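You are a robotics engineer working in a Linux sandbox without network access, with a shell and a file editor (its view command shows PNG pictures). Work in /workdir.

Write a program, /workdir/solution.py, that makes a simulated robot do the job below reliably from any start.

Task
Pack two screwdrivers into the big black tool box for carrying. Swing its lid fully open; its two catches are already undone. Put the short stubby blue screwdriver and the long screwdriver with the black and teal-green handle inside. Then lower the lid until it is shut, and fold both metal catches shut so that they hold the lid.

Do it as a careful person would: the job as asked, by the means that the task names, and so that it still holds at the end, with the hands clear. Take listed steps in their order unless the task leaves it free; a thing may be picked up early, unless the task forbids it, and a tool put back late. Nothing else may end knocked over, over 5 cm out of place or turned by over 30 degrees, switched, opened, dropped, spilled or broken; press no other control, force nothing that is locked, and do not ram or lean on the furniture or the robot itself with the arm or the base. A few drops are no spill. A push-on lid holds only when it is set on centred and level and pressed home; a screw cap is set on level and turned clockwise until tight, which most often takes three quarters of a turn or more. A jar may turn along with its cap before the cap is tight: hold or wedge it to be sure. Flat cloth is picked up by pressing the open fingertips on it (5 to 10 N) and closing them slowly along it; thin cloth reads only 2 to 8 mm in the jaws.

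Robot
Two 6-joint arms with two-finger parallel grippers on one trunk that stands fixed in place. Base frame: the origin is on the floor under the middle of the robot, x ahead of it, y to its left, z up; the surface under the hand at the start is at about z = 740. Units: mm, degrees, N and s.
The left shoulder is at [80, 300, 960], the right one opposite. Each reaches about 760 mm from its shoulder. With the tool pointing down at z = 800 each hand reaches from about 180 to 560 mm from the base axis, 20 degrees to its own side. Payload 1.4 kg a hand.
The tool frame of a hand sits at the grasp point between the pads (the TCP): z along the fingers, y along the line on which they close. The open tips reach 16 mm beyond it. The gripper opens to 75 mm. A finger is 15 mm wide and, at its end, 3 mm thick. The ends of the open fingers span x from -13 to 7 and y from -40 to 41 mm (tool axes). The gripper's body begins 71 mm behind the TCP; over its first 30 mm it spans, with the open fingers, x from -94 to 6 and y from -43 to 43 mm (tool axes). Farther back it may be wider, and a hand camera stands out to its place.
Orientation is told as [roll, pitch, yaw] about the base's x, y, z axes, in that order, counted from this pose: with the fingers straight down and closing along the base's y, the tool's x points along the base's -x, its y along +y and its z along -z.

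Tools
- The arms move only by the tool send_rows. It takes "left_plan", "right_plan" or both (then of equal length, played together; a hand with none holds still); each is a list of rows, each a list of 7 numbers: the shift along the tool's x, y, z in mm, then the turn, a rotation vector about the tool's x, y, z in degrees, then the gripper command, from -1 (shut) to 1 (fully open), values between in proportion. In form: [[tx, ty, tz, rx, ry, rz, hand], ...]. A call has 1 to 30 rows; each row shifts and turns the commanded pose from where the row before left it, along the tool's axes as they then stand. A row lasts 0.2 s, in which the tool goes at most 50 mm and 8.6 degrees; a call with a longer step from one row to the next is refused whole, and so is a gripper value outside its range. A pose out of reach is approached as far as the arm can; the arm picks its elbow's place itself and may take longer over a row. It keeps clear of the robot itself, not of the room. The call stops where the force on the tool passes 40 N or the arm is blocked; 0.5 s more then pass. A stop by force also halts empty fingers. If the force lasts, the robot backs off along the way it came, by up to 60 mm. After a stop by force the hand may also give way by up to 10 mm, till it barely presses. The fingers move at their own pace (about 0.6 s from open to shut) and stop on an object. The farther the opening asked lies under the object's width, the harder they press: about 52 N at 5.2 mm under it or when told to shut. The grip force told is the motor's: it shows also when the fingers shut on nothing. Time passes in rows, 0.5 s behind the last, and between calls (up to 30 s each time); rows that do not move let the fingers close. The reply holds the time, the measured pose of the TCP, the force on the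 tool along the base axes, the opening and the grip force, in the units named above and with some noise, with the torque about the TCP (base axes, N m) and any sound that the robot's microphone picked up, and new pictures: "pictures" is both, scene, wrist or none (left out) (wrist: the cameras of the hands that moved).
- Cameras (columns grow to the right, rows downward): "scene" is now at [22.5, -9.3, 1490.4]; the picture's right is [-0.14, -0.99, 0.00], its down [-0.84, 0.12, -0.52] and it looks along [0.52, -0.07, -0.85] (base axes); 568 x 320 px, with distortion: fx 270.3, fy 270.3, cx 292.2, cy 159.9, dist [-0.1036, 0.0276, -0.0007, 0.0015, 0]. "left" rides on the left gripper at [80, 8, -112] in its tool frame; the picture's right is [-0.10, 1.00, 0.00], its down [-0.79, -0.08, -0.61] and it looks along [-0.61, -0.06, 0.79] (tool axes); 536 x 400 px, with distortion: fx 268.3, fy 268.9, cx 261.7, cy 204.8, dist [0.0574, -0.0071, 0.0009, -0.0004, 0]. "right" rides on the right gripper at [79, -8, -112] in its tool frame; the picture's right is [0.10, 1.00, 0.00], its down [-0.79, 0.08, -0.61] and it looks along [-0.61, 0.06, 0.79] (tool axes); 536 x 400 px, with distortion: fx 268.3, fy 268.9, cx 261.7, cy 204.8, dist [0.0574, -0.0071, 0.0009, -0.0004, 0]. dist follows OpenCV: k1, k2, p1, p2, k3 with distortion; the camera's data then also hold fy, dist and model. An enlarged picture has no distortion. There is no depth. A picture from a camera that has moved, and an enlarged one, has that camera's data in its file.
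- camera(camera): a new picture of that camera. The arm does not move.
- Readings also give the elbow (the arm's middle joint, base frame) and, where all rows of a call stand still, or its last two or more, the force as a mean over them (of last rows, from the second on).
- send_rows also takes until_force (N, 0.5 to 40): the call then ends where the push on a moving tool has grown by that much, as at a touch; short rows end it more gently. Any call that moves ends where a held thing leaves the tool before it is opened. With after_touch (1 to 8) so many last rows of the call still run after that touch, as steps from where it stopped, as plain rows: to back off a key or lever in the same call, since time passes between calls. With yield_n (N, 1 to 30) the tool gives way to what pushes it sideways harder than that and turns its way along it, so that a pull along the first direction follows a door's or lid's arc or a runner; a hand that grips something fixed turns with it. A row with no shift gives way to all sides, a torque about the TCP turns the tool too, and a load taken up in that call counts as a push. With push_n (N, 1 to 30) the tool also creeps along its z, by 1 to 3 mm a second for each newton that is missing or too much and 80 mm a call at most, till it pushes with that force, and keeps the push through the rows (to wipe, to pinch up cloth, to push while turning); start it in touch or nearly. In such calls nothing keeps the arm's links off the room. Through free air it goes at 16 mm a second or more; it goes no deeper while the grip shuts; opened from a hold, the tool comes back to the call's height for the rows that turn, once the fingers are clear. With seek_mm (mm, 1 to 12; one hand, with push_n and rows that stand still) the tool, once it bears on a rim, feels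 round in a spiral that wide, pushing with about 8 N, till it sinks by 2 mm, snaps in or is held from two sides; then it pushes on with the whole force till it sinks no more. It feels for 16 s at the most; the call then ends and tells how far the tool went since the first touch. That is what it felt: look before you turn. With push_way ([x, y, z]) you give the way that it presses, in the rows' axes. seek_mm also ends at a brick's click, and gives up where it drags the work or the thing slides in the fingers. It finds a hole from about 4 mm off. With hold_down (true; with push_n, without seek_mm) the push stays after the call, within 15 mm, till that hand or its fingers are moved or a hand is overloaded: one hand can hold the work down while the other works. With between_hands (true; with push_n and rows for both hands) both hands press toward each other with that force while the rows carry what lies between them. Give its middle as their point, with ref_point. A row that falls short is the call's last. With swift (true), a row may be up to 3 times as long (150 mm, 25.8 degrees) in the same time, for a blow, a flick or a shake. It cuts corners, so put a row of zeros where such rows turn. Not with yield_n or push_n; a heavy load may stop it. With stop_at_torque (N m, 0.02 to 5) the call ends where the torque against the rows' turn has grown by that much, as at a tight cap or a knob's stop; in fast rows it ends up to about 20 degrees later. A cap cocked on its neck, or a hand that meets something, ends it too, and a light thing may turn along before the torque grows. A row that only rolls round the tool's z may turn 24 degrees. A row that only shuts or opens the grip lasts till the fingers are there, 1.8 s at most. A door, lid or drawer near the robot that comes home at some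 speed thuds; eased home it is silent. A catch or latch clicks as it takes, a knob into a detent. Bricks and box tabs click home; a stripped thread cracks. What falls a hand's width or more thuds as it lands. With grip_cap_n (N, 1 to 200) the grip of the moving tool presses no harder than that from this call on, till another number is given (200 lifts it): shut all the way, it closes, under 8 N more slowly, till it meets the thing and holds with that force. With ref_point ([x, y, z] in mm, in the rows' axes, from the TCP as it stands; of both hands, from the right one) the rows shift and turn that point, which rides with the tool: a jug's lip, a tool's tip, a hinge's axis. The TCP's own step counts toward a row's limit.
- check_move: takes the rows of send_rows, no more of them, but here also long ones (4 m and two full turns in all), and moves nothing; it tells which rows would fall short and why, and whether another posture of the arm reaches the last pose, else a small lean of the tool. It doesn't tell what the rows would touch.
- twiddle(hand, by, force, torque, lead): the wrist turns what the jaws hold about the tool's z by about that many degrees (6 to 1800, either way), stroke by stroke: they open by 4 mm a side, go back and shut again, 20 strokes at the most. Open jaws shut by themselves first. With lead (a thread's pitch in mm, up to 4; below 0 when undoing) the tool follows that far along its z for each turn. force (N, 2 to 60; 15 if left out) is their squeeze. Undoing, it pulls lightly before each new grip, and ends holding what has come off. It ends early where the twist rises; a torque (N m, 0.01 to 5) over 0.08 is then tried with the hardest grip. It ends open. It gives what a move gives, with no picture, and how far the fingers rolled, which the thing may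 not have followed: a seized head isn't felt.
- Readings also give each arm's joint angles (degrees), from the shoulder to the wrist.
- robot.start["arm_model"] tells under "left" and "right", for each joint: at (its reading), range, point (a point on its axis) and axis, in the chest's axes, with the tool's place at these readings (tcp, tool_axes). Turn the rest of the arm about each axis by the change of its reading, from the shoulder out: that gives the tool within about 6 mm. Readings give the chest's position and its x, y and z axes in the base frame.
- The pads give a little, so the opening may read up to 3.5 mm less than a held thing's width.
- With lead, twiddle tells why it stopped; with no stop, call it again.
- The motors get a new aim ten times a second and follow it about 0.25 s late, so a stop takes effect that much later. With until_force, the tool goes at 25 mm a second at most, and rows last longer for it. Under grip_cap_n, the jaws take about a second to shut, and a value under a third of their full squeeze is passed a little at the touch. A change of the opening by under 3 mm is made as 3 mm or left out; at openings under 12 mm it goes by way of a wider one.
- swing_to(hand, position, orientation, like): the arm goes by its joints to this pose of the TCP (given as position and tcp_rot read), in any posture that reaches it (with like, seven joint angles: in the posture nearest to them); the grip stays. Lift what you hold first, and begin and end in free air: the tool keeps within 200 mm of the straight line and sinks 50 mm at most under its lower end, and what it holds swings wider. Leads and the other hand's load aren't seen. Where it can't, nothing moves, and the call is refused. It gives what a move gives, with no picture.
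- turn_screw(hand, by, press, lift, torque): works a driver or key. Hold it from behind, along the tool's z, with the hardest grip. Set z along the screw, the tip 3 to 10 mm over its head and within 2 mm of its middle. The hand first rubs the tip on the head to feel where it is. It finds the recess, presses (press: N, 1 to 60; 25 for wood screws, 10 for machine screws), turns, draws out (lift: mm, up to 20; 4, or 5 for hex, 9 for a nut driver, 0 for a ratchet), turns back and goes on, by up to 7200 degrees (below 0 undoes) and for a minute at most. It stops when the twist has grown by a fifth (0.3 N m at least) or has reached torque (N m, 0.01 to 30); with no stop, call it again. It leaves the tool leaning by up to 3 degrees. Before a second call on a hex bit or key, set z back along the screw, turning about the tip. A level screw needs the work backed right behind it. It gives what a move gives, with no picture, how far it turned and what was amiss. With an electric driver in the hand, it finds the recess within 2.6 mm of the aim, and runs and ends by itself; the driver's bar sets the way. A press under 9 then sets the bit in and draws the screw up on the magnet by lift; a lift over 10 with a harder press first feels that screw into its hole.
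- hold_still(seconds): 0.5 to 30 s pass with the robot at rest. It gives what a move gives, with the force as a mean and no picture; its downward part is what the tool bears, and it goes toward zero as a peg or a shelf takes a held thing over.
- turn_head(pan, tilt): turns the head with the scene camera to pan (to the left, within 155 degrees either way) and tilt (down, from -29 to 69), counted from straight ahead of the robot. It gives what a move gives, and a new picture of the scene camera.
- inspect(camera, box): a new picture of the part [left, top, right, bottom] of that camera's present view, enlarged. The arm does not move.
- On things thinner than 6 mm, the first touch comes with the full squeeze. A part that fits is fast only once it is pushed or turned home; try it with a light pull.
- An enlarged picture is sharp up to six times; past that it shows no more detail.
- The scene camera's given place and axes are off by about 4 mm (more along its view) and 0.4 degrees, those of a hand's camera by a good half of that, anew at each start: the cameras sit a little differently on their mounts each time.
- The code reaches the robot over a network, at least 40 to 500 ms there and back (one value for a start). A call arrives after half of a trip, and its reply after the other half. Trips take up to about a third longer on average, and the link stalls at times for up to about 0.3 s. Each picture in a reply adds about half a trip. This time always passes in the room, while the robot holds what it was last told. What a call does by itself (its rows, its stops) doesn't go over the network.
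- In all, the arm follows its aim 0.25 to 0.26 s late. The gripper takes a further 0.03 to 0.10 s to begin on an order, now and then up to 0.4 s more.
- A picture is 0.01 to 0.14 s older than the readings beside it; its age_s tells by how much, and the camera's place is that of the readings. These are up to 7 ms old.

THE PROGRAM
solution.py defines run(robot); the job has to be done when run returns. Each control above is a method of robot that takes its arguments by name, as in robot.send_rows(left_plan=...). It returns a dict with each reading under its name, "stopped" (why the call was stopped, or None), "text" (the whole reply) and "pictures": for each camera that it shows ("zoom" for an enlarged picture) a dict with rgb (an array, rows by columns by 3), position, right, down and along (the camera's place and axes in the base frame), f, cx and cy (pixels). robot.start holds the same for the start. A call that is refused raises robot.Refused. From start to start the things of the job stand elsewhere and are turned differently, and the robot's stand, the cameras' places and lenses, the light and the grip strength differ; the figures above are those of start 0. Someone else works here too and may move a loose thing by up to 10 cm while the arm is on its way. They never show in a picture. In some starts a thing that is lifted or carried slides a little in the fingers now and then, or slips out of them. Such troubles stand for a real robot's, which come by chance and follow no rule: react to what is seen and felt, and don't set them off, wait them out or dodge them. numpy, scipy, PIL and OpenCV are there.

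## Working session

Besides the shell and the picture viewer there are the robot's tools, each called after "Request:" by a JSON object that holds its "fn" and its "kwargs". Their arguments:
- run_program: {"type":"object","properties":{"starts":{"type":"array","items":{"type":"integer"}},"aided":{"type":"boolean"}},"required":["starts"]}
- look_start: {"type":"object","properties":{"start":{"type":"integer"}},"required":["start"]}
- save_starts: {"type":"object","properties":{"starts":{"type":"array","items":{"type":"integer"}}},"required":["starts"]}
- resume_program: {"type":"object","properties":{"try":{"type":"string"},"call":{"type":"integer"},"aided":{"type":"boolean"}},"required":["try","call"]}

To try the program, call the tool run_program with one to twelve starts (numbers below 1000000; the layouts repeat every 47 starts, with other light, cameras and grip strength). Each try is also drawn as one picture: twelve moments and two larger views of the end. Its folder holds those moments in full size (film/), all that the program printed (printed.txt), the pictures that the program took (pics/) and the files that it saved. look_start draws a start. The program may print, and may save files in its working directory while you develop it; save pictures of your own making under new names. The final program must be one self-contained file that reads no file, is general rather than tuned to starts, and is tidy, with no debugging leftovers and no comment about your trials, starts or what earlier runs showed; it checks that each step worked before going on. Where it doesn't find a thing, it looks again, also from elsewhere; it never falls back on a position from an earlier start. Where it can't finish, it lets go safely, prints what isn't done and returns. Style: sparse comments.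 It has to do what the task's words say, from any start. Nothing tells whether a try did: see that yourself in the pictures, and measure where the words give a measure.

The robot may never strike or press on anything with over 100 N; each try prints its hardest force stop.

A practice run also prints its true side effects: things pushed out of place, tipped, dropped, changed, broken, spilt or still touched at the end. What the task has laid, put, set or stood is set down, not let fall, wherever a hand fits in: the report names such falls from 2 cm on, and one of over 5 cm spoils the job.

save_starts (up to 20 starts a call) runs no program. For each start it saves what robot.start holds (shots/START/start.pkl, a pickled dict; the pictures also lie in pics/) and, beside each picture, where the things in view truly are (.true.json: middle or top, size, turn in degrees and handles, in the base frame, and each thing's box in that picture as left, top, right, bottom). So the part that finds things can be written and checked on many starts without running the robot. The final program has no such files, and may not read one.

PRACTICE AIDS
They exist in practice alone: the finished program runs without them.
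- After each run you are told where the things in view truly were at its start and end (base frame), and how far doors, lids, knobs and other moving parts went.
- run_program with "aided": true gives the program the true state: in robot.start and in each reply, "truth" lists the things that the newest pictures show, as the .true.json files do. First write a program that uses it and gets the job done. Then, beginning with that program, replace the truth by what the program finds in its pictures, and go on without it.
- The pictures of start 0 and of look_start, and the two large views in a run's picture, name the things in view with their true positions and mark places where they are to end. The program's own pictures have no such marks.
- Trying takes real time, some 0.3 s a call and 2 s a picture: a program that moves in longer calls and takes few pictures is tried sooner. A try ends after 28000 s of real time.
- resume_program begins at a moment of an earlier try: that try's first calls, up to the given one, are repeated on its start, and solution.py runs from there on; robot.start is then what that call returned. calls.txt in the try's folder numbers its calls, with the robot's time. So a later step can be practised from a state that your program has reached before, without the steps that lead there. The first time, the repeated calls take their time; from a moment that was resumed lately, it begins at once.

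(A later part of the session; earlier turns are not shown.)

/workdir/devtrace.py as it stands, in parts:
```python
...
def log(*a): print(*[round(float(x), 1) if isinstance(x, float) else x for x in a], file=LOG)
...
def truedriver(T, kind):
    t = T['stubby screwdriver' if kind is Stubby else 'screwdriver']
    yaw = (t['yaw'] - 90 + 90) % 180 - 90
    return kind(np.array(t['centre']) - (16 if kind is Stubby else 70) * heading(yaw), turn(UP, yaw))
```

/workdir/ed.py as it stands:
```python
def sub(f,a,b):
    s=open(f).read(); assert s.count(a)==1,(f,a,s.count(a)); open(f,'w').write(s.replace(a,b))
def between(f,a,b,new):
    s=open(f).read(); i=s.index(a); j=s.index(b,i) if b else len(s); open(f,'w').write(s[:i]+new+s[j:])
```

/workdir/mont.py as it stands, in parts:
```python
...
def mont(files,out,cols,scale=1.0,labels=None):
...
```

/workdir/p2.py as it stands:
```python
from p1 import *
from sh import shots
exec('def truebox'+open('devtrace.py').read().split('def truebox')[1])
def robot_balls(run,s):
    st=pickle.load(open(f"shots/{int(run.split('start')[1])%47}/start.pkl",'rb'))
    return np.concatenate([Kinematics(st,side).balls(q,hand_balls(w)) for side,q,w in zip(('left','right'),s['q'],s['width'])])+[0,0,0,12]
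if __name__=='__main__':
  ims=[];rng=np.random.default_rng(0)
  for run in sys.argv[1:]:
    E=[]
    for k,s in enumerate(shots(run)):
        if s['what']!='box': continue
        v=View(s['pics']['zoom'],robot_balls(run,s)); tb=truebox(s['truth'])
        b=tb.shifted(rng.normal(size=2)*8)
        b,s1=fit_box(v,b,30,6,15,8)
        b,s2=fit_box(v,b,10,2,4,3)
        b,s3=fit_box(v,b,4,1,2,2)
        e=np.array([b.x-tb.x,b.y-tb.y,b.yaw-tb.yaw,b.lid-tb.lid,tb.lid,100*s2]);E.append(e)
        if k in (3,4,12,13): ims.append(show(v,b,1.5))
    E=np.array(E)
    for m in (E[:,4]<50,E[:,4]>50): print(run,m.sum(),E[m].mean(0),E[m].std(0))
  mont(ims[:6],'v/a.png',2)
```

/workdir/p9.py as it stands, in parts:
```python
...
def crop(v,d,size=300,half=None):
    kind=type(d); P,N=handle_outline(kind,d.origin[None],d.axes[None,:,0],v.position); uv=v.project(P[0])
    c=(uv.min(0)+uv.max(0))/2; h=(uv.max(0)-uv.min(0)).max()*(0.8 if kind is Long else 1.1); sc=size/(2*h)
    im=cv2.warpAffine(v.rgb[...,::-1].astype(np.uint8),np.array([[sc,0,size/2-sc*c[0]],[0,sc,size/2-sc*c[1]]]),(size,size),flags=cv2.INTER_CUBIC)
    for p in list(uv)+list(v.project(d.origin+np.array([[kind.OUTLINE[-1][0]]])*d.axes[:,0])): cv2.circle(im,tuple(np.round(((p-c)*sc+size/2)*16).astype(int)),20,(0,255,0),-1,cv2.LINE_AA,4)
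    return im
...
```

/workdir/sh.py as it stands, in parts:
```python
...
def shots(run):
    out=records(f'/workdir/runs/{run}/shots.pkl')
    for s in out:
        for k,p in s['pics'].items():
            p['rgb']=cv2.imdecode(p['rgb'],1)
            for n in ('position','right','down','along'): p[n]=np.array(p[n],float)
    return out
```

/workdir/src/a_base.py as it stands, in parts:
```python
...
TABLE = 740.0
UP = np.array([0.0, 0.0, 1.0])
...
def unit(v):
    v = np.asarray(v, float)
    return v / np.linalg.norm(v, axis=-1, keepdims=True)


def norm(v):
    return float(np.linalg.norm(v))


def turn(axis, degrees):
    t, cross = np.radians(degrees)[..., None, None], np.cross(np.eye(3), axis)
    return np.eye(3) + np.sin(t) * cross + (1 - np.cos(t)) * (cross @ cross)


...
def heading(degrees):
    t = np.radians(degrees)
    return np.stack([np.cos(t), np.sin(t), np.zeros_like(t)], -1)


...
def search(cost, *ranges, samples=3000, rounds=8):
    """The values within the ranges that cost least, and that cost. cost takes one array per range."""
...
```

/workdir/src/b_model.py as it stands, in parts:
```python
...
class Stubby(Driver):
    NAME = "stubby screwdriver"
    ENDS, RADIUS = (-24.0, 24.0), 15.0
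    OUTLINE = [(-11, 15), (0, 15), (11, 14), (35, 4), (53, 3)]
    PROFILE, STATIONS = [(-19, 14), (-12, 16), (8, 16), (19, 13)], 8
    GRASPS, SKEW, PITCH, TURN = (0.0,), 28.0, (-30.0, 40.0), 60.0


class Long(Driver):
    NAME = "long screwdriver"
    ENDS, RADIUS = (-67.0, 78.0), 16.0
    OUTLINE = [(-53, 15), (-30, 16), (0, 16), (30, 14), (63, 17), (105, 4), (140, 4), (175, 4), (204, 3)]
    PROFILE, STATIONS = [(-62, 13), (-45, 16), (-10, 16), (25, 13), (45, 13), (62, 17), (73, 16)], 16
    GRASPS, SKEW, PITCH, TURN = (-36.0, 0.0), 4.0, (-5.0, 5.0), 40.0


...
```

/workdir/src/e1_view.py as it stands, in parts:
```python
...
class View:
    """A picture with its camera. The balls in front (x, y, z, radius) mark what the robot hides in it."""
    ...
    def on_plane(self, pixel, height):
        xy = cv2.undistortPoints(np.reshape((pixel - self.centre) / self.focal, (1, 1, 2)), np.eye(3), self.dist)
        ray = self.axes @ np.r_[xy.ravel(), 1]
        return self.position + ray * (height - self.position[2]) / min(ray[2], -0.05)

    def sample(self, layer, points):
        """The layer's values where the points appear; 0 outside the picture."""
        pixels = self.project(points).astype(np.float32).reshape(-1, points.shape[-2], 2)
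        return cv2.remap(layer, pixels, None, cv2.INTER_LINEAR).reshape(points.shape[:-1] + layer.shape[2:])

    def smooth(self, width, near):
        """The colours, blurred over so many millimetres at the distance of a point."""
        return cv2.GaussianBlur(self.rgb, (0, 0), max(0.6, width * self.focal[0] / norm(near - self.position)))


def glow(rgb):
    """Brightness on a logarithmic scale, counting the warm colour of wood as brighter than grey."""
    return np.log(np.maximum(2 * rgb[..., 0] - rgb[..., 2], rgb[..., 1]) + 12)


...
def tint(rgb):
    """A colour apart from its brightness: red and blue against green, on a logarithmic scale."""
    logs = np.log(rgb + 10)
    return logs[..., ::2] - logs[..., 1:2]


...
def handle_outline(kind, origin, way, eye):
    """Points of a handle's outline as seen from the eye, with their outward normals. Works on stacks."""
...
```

View /workdir/v/a.png

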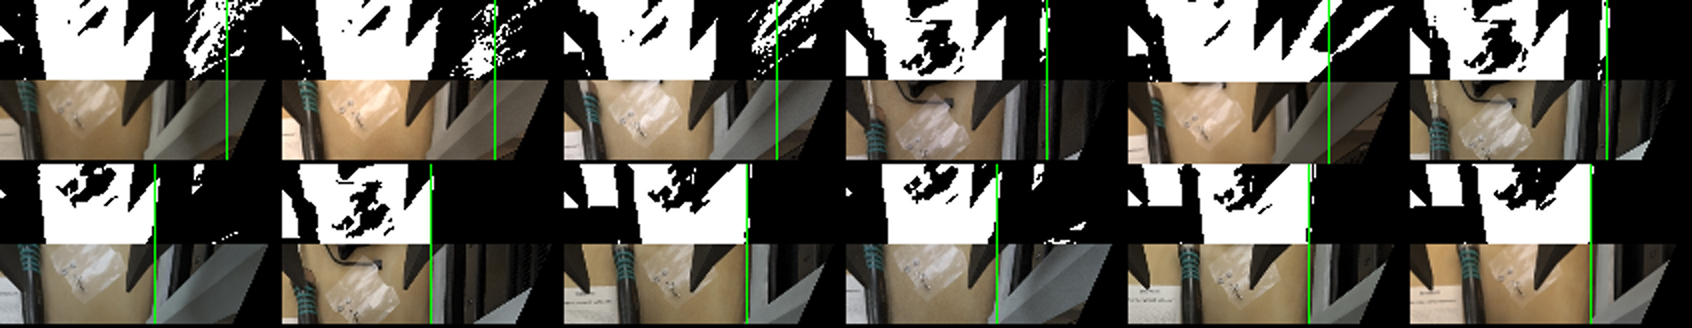

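```bash
cd /workdir; sed -i 's/for j in range(6)\],.v\/a.png.,6)/for j in range(5)],"v\/a.png",5)/' p9.py; OMP_NUM_THREADS=1 python p9.py >/dev/null
```

```text
(no output)
```

View /workdir/v/a.png

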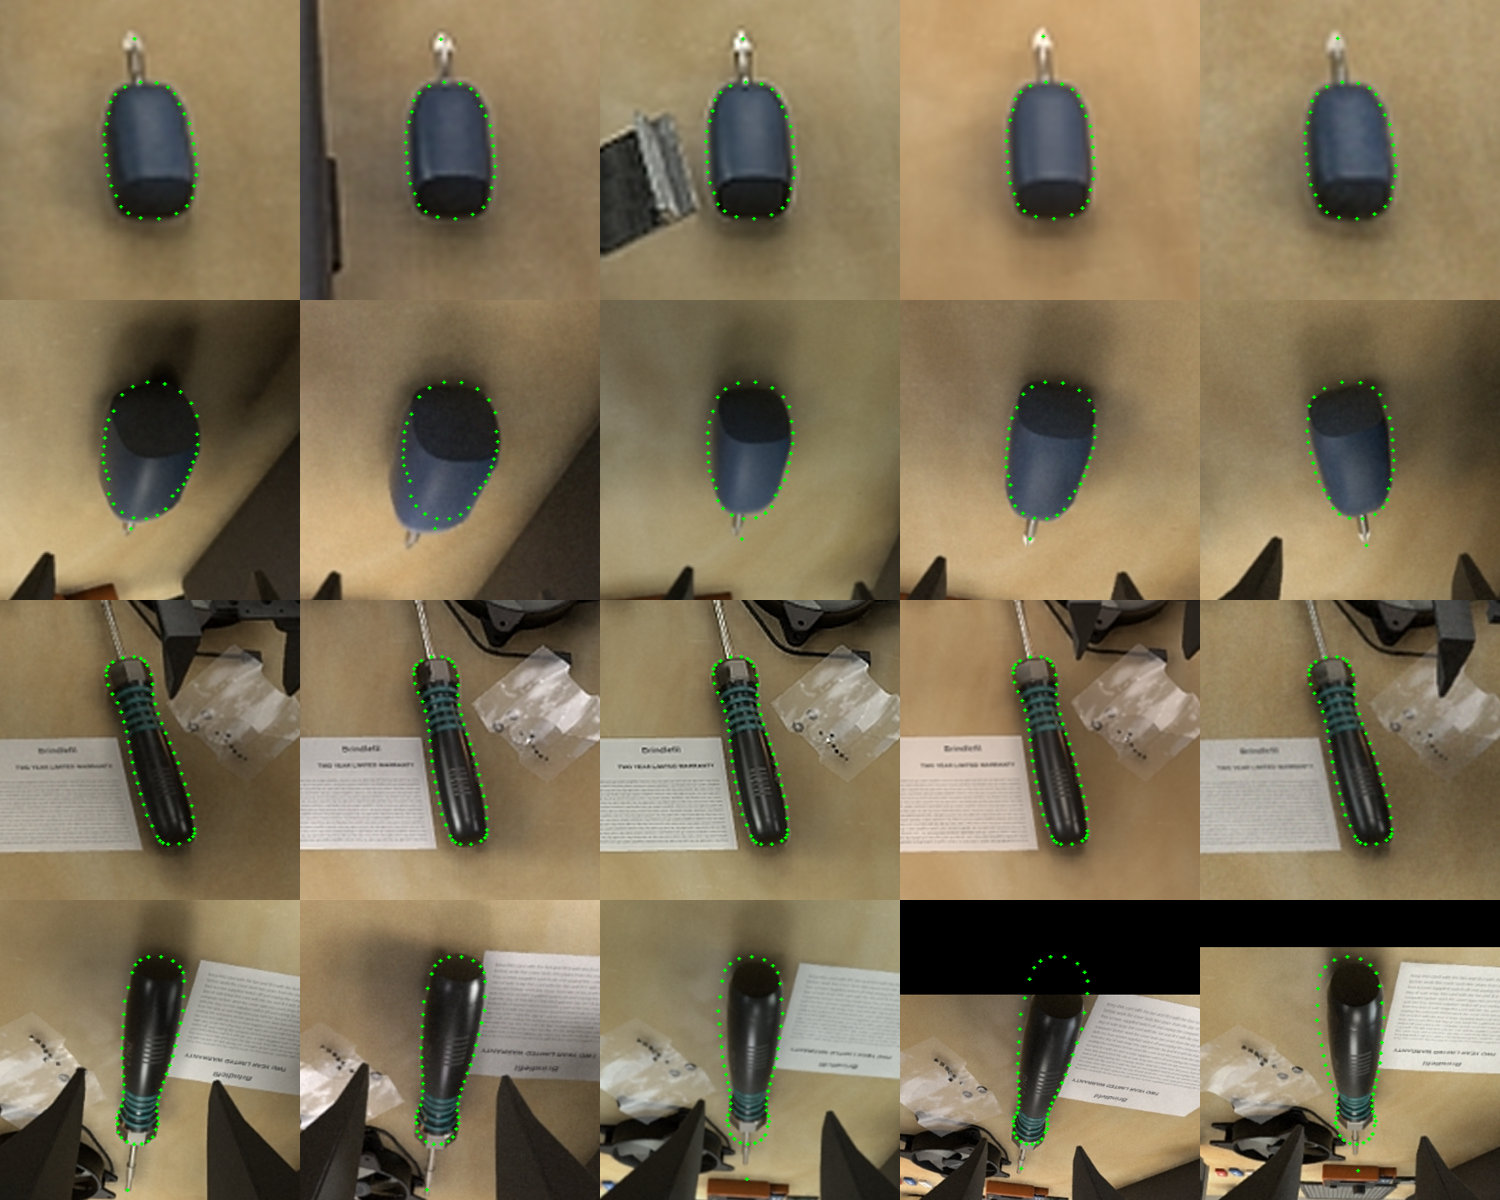

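```bash
cd /workdir; python - <<'EOF'
from ed import *
sub('src/b_model.py','''    PROFILE, STATIONS = [(-19, 14), (-12, 16), (8, 16), (19, 13)], 8
''','''    PROFILE, STATIONS = [(-19, 14), (-12, 16), (8, 16), (19, 13)], 8
    BAND, SHAFT, HUE = (-10.0, 16.0), (32.0, 54.0), (-0.11, 0.13)
''')
sub('src/b_model.py','''(62, 17), (73, 16)], 16
''','''(62, 17), (73, 16)], 16
    BAND, SHAFT, HUE = (22.0, 52.0), (95.0, 200.0), (-0.3, -0.03)
''')
EOF
cat >> src/e1_view.py <<'EOF'


def hue_match(rgb, hue):
    """How strongly colours lean toward this tint, from 0 to 1."""
    way, tints = unit(hue), tint(rgb)
    aside = np.abs(tints @ [-way[1], way[0]])
    return np.clip((tints @ way - 1.2 * aside) / norm(hue), 0, 1).astype(np.float32)


def fit_driver(view, driver, shift, rise, yaw, width, samples=600):
    """Moves a screwdriver within these bounds onto its image. Also rates its outline, colour and shaft."""
    kind, rgb = type(driver), view.smooth(width / 2, driver.origin)
    layer = np.dstack([glow(rgb), hue_match(rgb, kind.HUE), view.open])
    colours = np.log(view.smooth(width / 3, driver.origin) + 12)

    def rate(x, y, z, turned):
        origin, way = driver.origin + np.c_[x, y, z], heading(driver.yaw + turned)
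        points, normals = handle_outline(kind, origin, way, view.position)
        inner, outer = (view.sample(layer, points + side * width * normals) for side in (-1, 1))
        seen = np.minimum(inner[..., 2], outer[..., 2]) > 0.99
        outline = (np.tanh(outer[..., 0] - inner[..., 0]) * seen).mean(1)
        across = unit(np.cross(way, origin - view.position))[:, None]
        band, shaft = (origin[:, None] + np.linspace(*span, 6)[:, None] * way[:, None] for span in (kind.BAND, kind.SHAFT))
        inside = np.mean([view.sample(layer, band + 5 * UP + side * across)[..., 1] for side in (-7, 0, 7)], (0, 2))
        colour = inside - (view.sample(layer, points + 9 * normals)[..., 1] * 2).mean(1)
        left, middle, right = (view.sample(colours, shaft + side * across) for side in (-7, 0, 7))
        ridge = np.minimum(np.linalg.norm(middle - left, axis=-1), np.linalg.norm(middle - right, axis=-1))
        return np.array([outline, colour, np.tanh((ridge - np.linalg.norm(left - right, axis=-1) / 2) / 0.3).mean(1)])

    values, _ = search(lambda *values: -np.dot([1, 0.5, 0.15], rate(*values)), (-shift, shift), (-shift, shift),
                       (-rise, rise), (-yaw, yaw), samples=samples, rounds=6)
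    return kind(driver.origin + values[:3], turn(UP, driver.yaw + values[3])), rate(*values[:, None])[:, 0]


def coloured_spots(view, kind, near):
    """Places on the table where the view shows a patch in the screwdriver's colour, the strongest first."""
    match = hue_match(view.smooth(3, near), kind.HUE) * view.open
    count, labels, stats, centres = cv2.connectedComponentsWithStats((match > 0.3).astype(np.uint8))
    spots = []
    for k in range(1, count):
        spot = view.on_plane(centres[k], TABLE + kind.RADIUS + 6) - 6 * UP
        area = stats[k, cv2.CC_STAT_AREA] * (norm(spot - view.position) / view.focal[0]) ** 2
        if 120 < area < 3500 and 150 < spot[0] < 950 and abs(spot[1]) < 600:
            spots.append((min(area, 900) * match[labels == k].mean(), spot))
    return [spot for _, spot in sorted(spots, key=lambda spot: -spot[0])]


def match_driver(view, kind, spot, rise):
    fits = []
    for yaw in range(0, 360, 60):
        guess = kind(spot - np.mean(kind.BAND) * heading(yaw), turn(UP, yaw))
        fits.append(fit_driver(view, guess, 8 + 0.4 * np.mean(kind.BAND), rise, 35, 4, 300))
    fits.sort(key=lambda fit: -np.dot([1, 0.5, 0.15], fit[1]))
    fits = [fit_driver(view, driver, 6, rise / 2, 8, 2, 300) for driver, _ in fits[:2]]
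    return max(fits, key=lambda fit: np.dot([1, 0.5, 0.3], fit[1]))
EOF
cat > p10.py <<'EOF'
from p9 import *
np.set_printoptions(precision=2,suppress=True,linewidth=200)
ims=[]
for run in sys.argv[1:]:
    S=shots(run)
    for kind in Stubby,Long:
        for s in [s for s in S if s['what']=='box'][:1]+[s for s in S if s['what']=='drivers'][:1]+[s for s in S if s['what']=='sight '+kind.NAME]:
            wr=s['what'].startswith('sight')
            v=View(list(s['pics'].values())[0],() if wr else robot_balls(run,s)); t=truedriver(s['truth'],kind)
            out=f"{run[4:]} {s['what'][:7]} {kind.NAME[:4]}"; t0=time.time()
            for spot in coloured_spots(v,kind,t.origin)[:4]:
                d,r=match_driver(v,kind,spot,20*wr)
                if norm(d.origin-t.origin)<50:
                    out+=f" T{np.round(d.origin-t.origin).astype(int)}{(d.yaw-t.yaw+180)%360-180:.0f} {r}"
                    if wr: ims.append(crop(v,d))
                else: out+=f" f{r}"
            print(out,round(time.time()-t0,1))
mont(ims[:18],'v/a.png',6)
EOF
OMP_NUM_THREADS=1 python p10.py 024_start{17,27,45,39,3} | sed 's/  */ /g'
```

```text
start17 box stub f[0.12 0.84 0.26] T[4 6 0]-1 [0.64 0.96 0.44] f[0.29 0.47 0.12] 0.9
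start17 drivers stub T[4 6 0]2 [0.67 0.94 0.75] f[0.01 0.41 0. ] f[0.33 0.39 0.22] 0.9
start17 sight s stub T[-10 0 5]-179 [0.66 0.5 0.8 ] 0.4
start17 sight s stub 0.0
start17 box long T[7 7 0]-0 [0.4 0.68 0.71] 0.4
start17 drivers long T[5 7 0]-0 [0.44 0.66 0.51] 0.4
start17 sight l long T[ 3 -1 -1]-1 [0.56 0.9 0.52] 0.5
start17 sight l long T[ 12 4 -11]-1 [0.54 0.87 0.99] 0.5
start27 box stub f[0.09 0.84 0.2 ] T[7 2 0]-1 [0.63 0.92 0.83] f[0.36 0.67 0.15] 0.8
start27 drivers stub T[7 2 0]-1 [0.68 0.94 0.72] f[0.25 0.42 0.57] 0.5
start27 sight s stub T[-4 6 11]0 [0.65 0.84 0.45] 0.4
start27 sight s stub f[0.17 0.91 0.41] T[0 5 9]5 [ 0.6 0.46 -0.02] 0.7
start27 sight s stub f[0.05 0.85 0.04] f[0.07 0.31 0. ] 0.8
start27 box long T[9 5 0]-0 [0.4 0.63 0.94] f[0.01 0.26 0.29] 0.7
start27 drivers long T[8 5 0]-1 [0.56 0.7 0.94] 0.3
start27 sight l long T[2 9 4]2 [0.48 0.75 0.15] 0.5
start27 sight l long T[-3 12 12]1 [0.21 0.89 0.93] 0.5
start45 box stub f[0.14 0.84 0.24] T[-4 -1 0]0 [0.64 0.96 0.77] f[0.3 0.67 0.28] 0.9
start45 drivers stub T[-4 -1 0]0 [0.68 0.96 0.64] f[0.37 0.82 0.16] 0.6
start45 sight s stub T[-2 1 -9]-1 [0.63 1. 0.49] 0.4
start45 sight s stub f[ 0.01 0.71 -0.01] 0.4
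start45 box long T[-1 1 0]-0 [0.56 0.71 0.93] f[0.1 0.15 0.31] 0.7
start45 drivers long T[-2 0 0]-0 [0.6 0.74 0.95] 0.4
start45 sight l long T[ 6 -3 -17]2 [0.54 0.75 0.43] 0.5
start45 sight l long T[-10 -9 7]2 [0.2 0.87 0.76] 0.5
start39 box stub f[0.08 0.95 0.05] T[-1 1 0]-1 [0.62 0.71 0.65] 0.6
start39 drivers stub T[-2 1 0]-0 [0.68 0.76 0.69] 0.3
start39 sight s stub T[-3 4 5]-4 [0.67 0.91 0.7 ] f[ 0.18 0.87 -0.22] 0.8
start39 sight s stub T[ 32 23 -15]5 [-0.03 1. 0.6 ] 0.4
start39 box long T[0 2 0]-0 [0.37 0.57 0.83] 0.4
start39 drivers long T[-1 2 0]0 [0.55 0.61 0.9 ] 0.4
start39 sight l long T[19 2 -5]-2 [0.48 0.91 0.21] 0.5
start39 sight l long T[-3 7 14]-2 [0.17 0.99 0.81] 0.5
start3 box stub f[0.09 0.89 0.1 ] T[-7 -6 0]0 [0.62 0.99 0.49] f[0.29 0.61 0.11] 0.8
start3 drivers stub T[-7 -6 0]1 [0.67 0.99 0.66] f[0.37 0.68 0.26] f[0.02 0.36 0.19] 0.9
start3 sight s stub T[-9 -3 -8]5 [0.68 0.95 0.57] f[0.17 0.68 0.66] 0.8
start3 sight s stub 0.0
start3 box long T[-4 -3 0]-1 [0.17 0.75 0.66] 0.4
start3 drivers long T[-5 -6 0]-0 [0.55 0.77 0.57] 0.4
start3 sight l long T[ -3 -7 -18]3 [0.6 0.7 0.38] 0.5
start3 sight l long T[-11 -18 2]4 [0.09 0.91 0.57] 0.5
```

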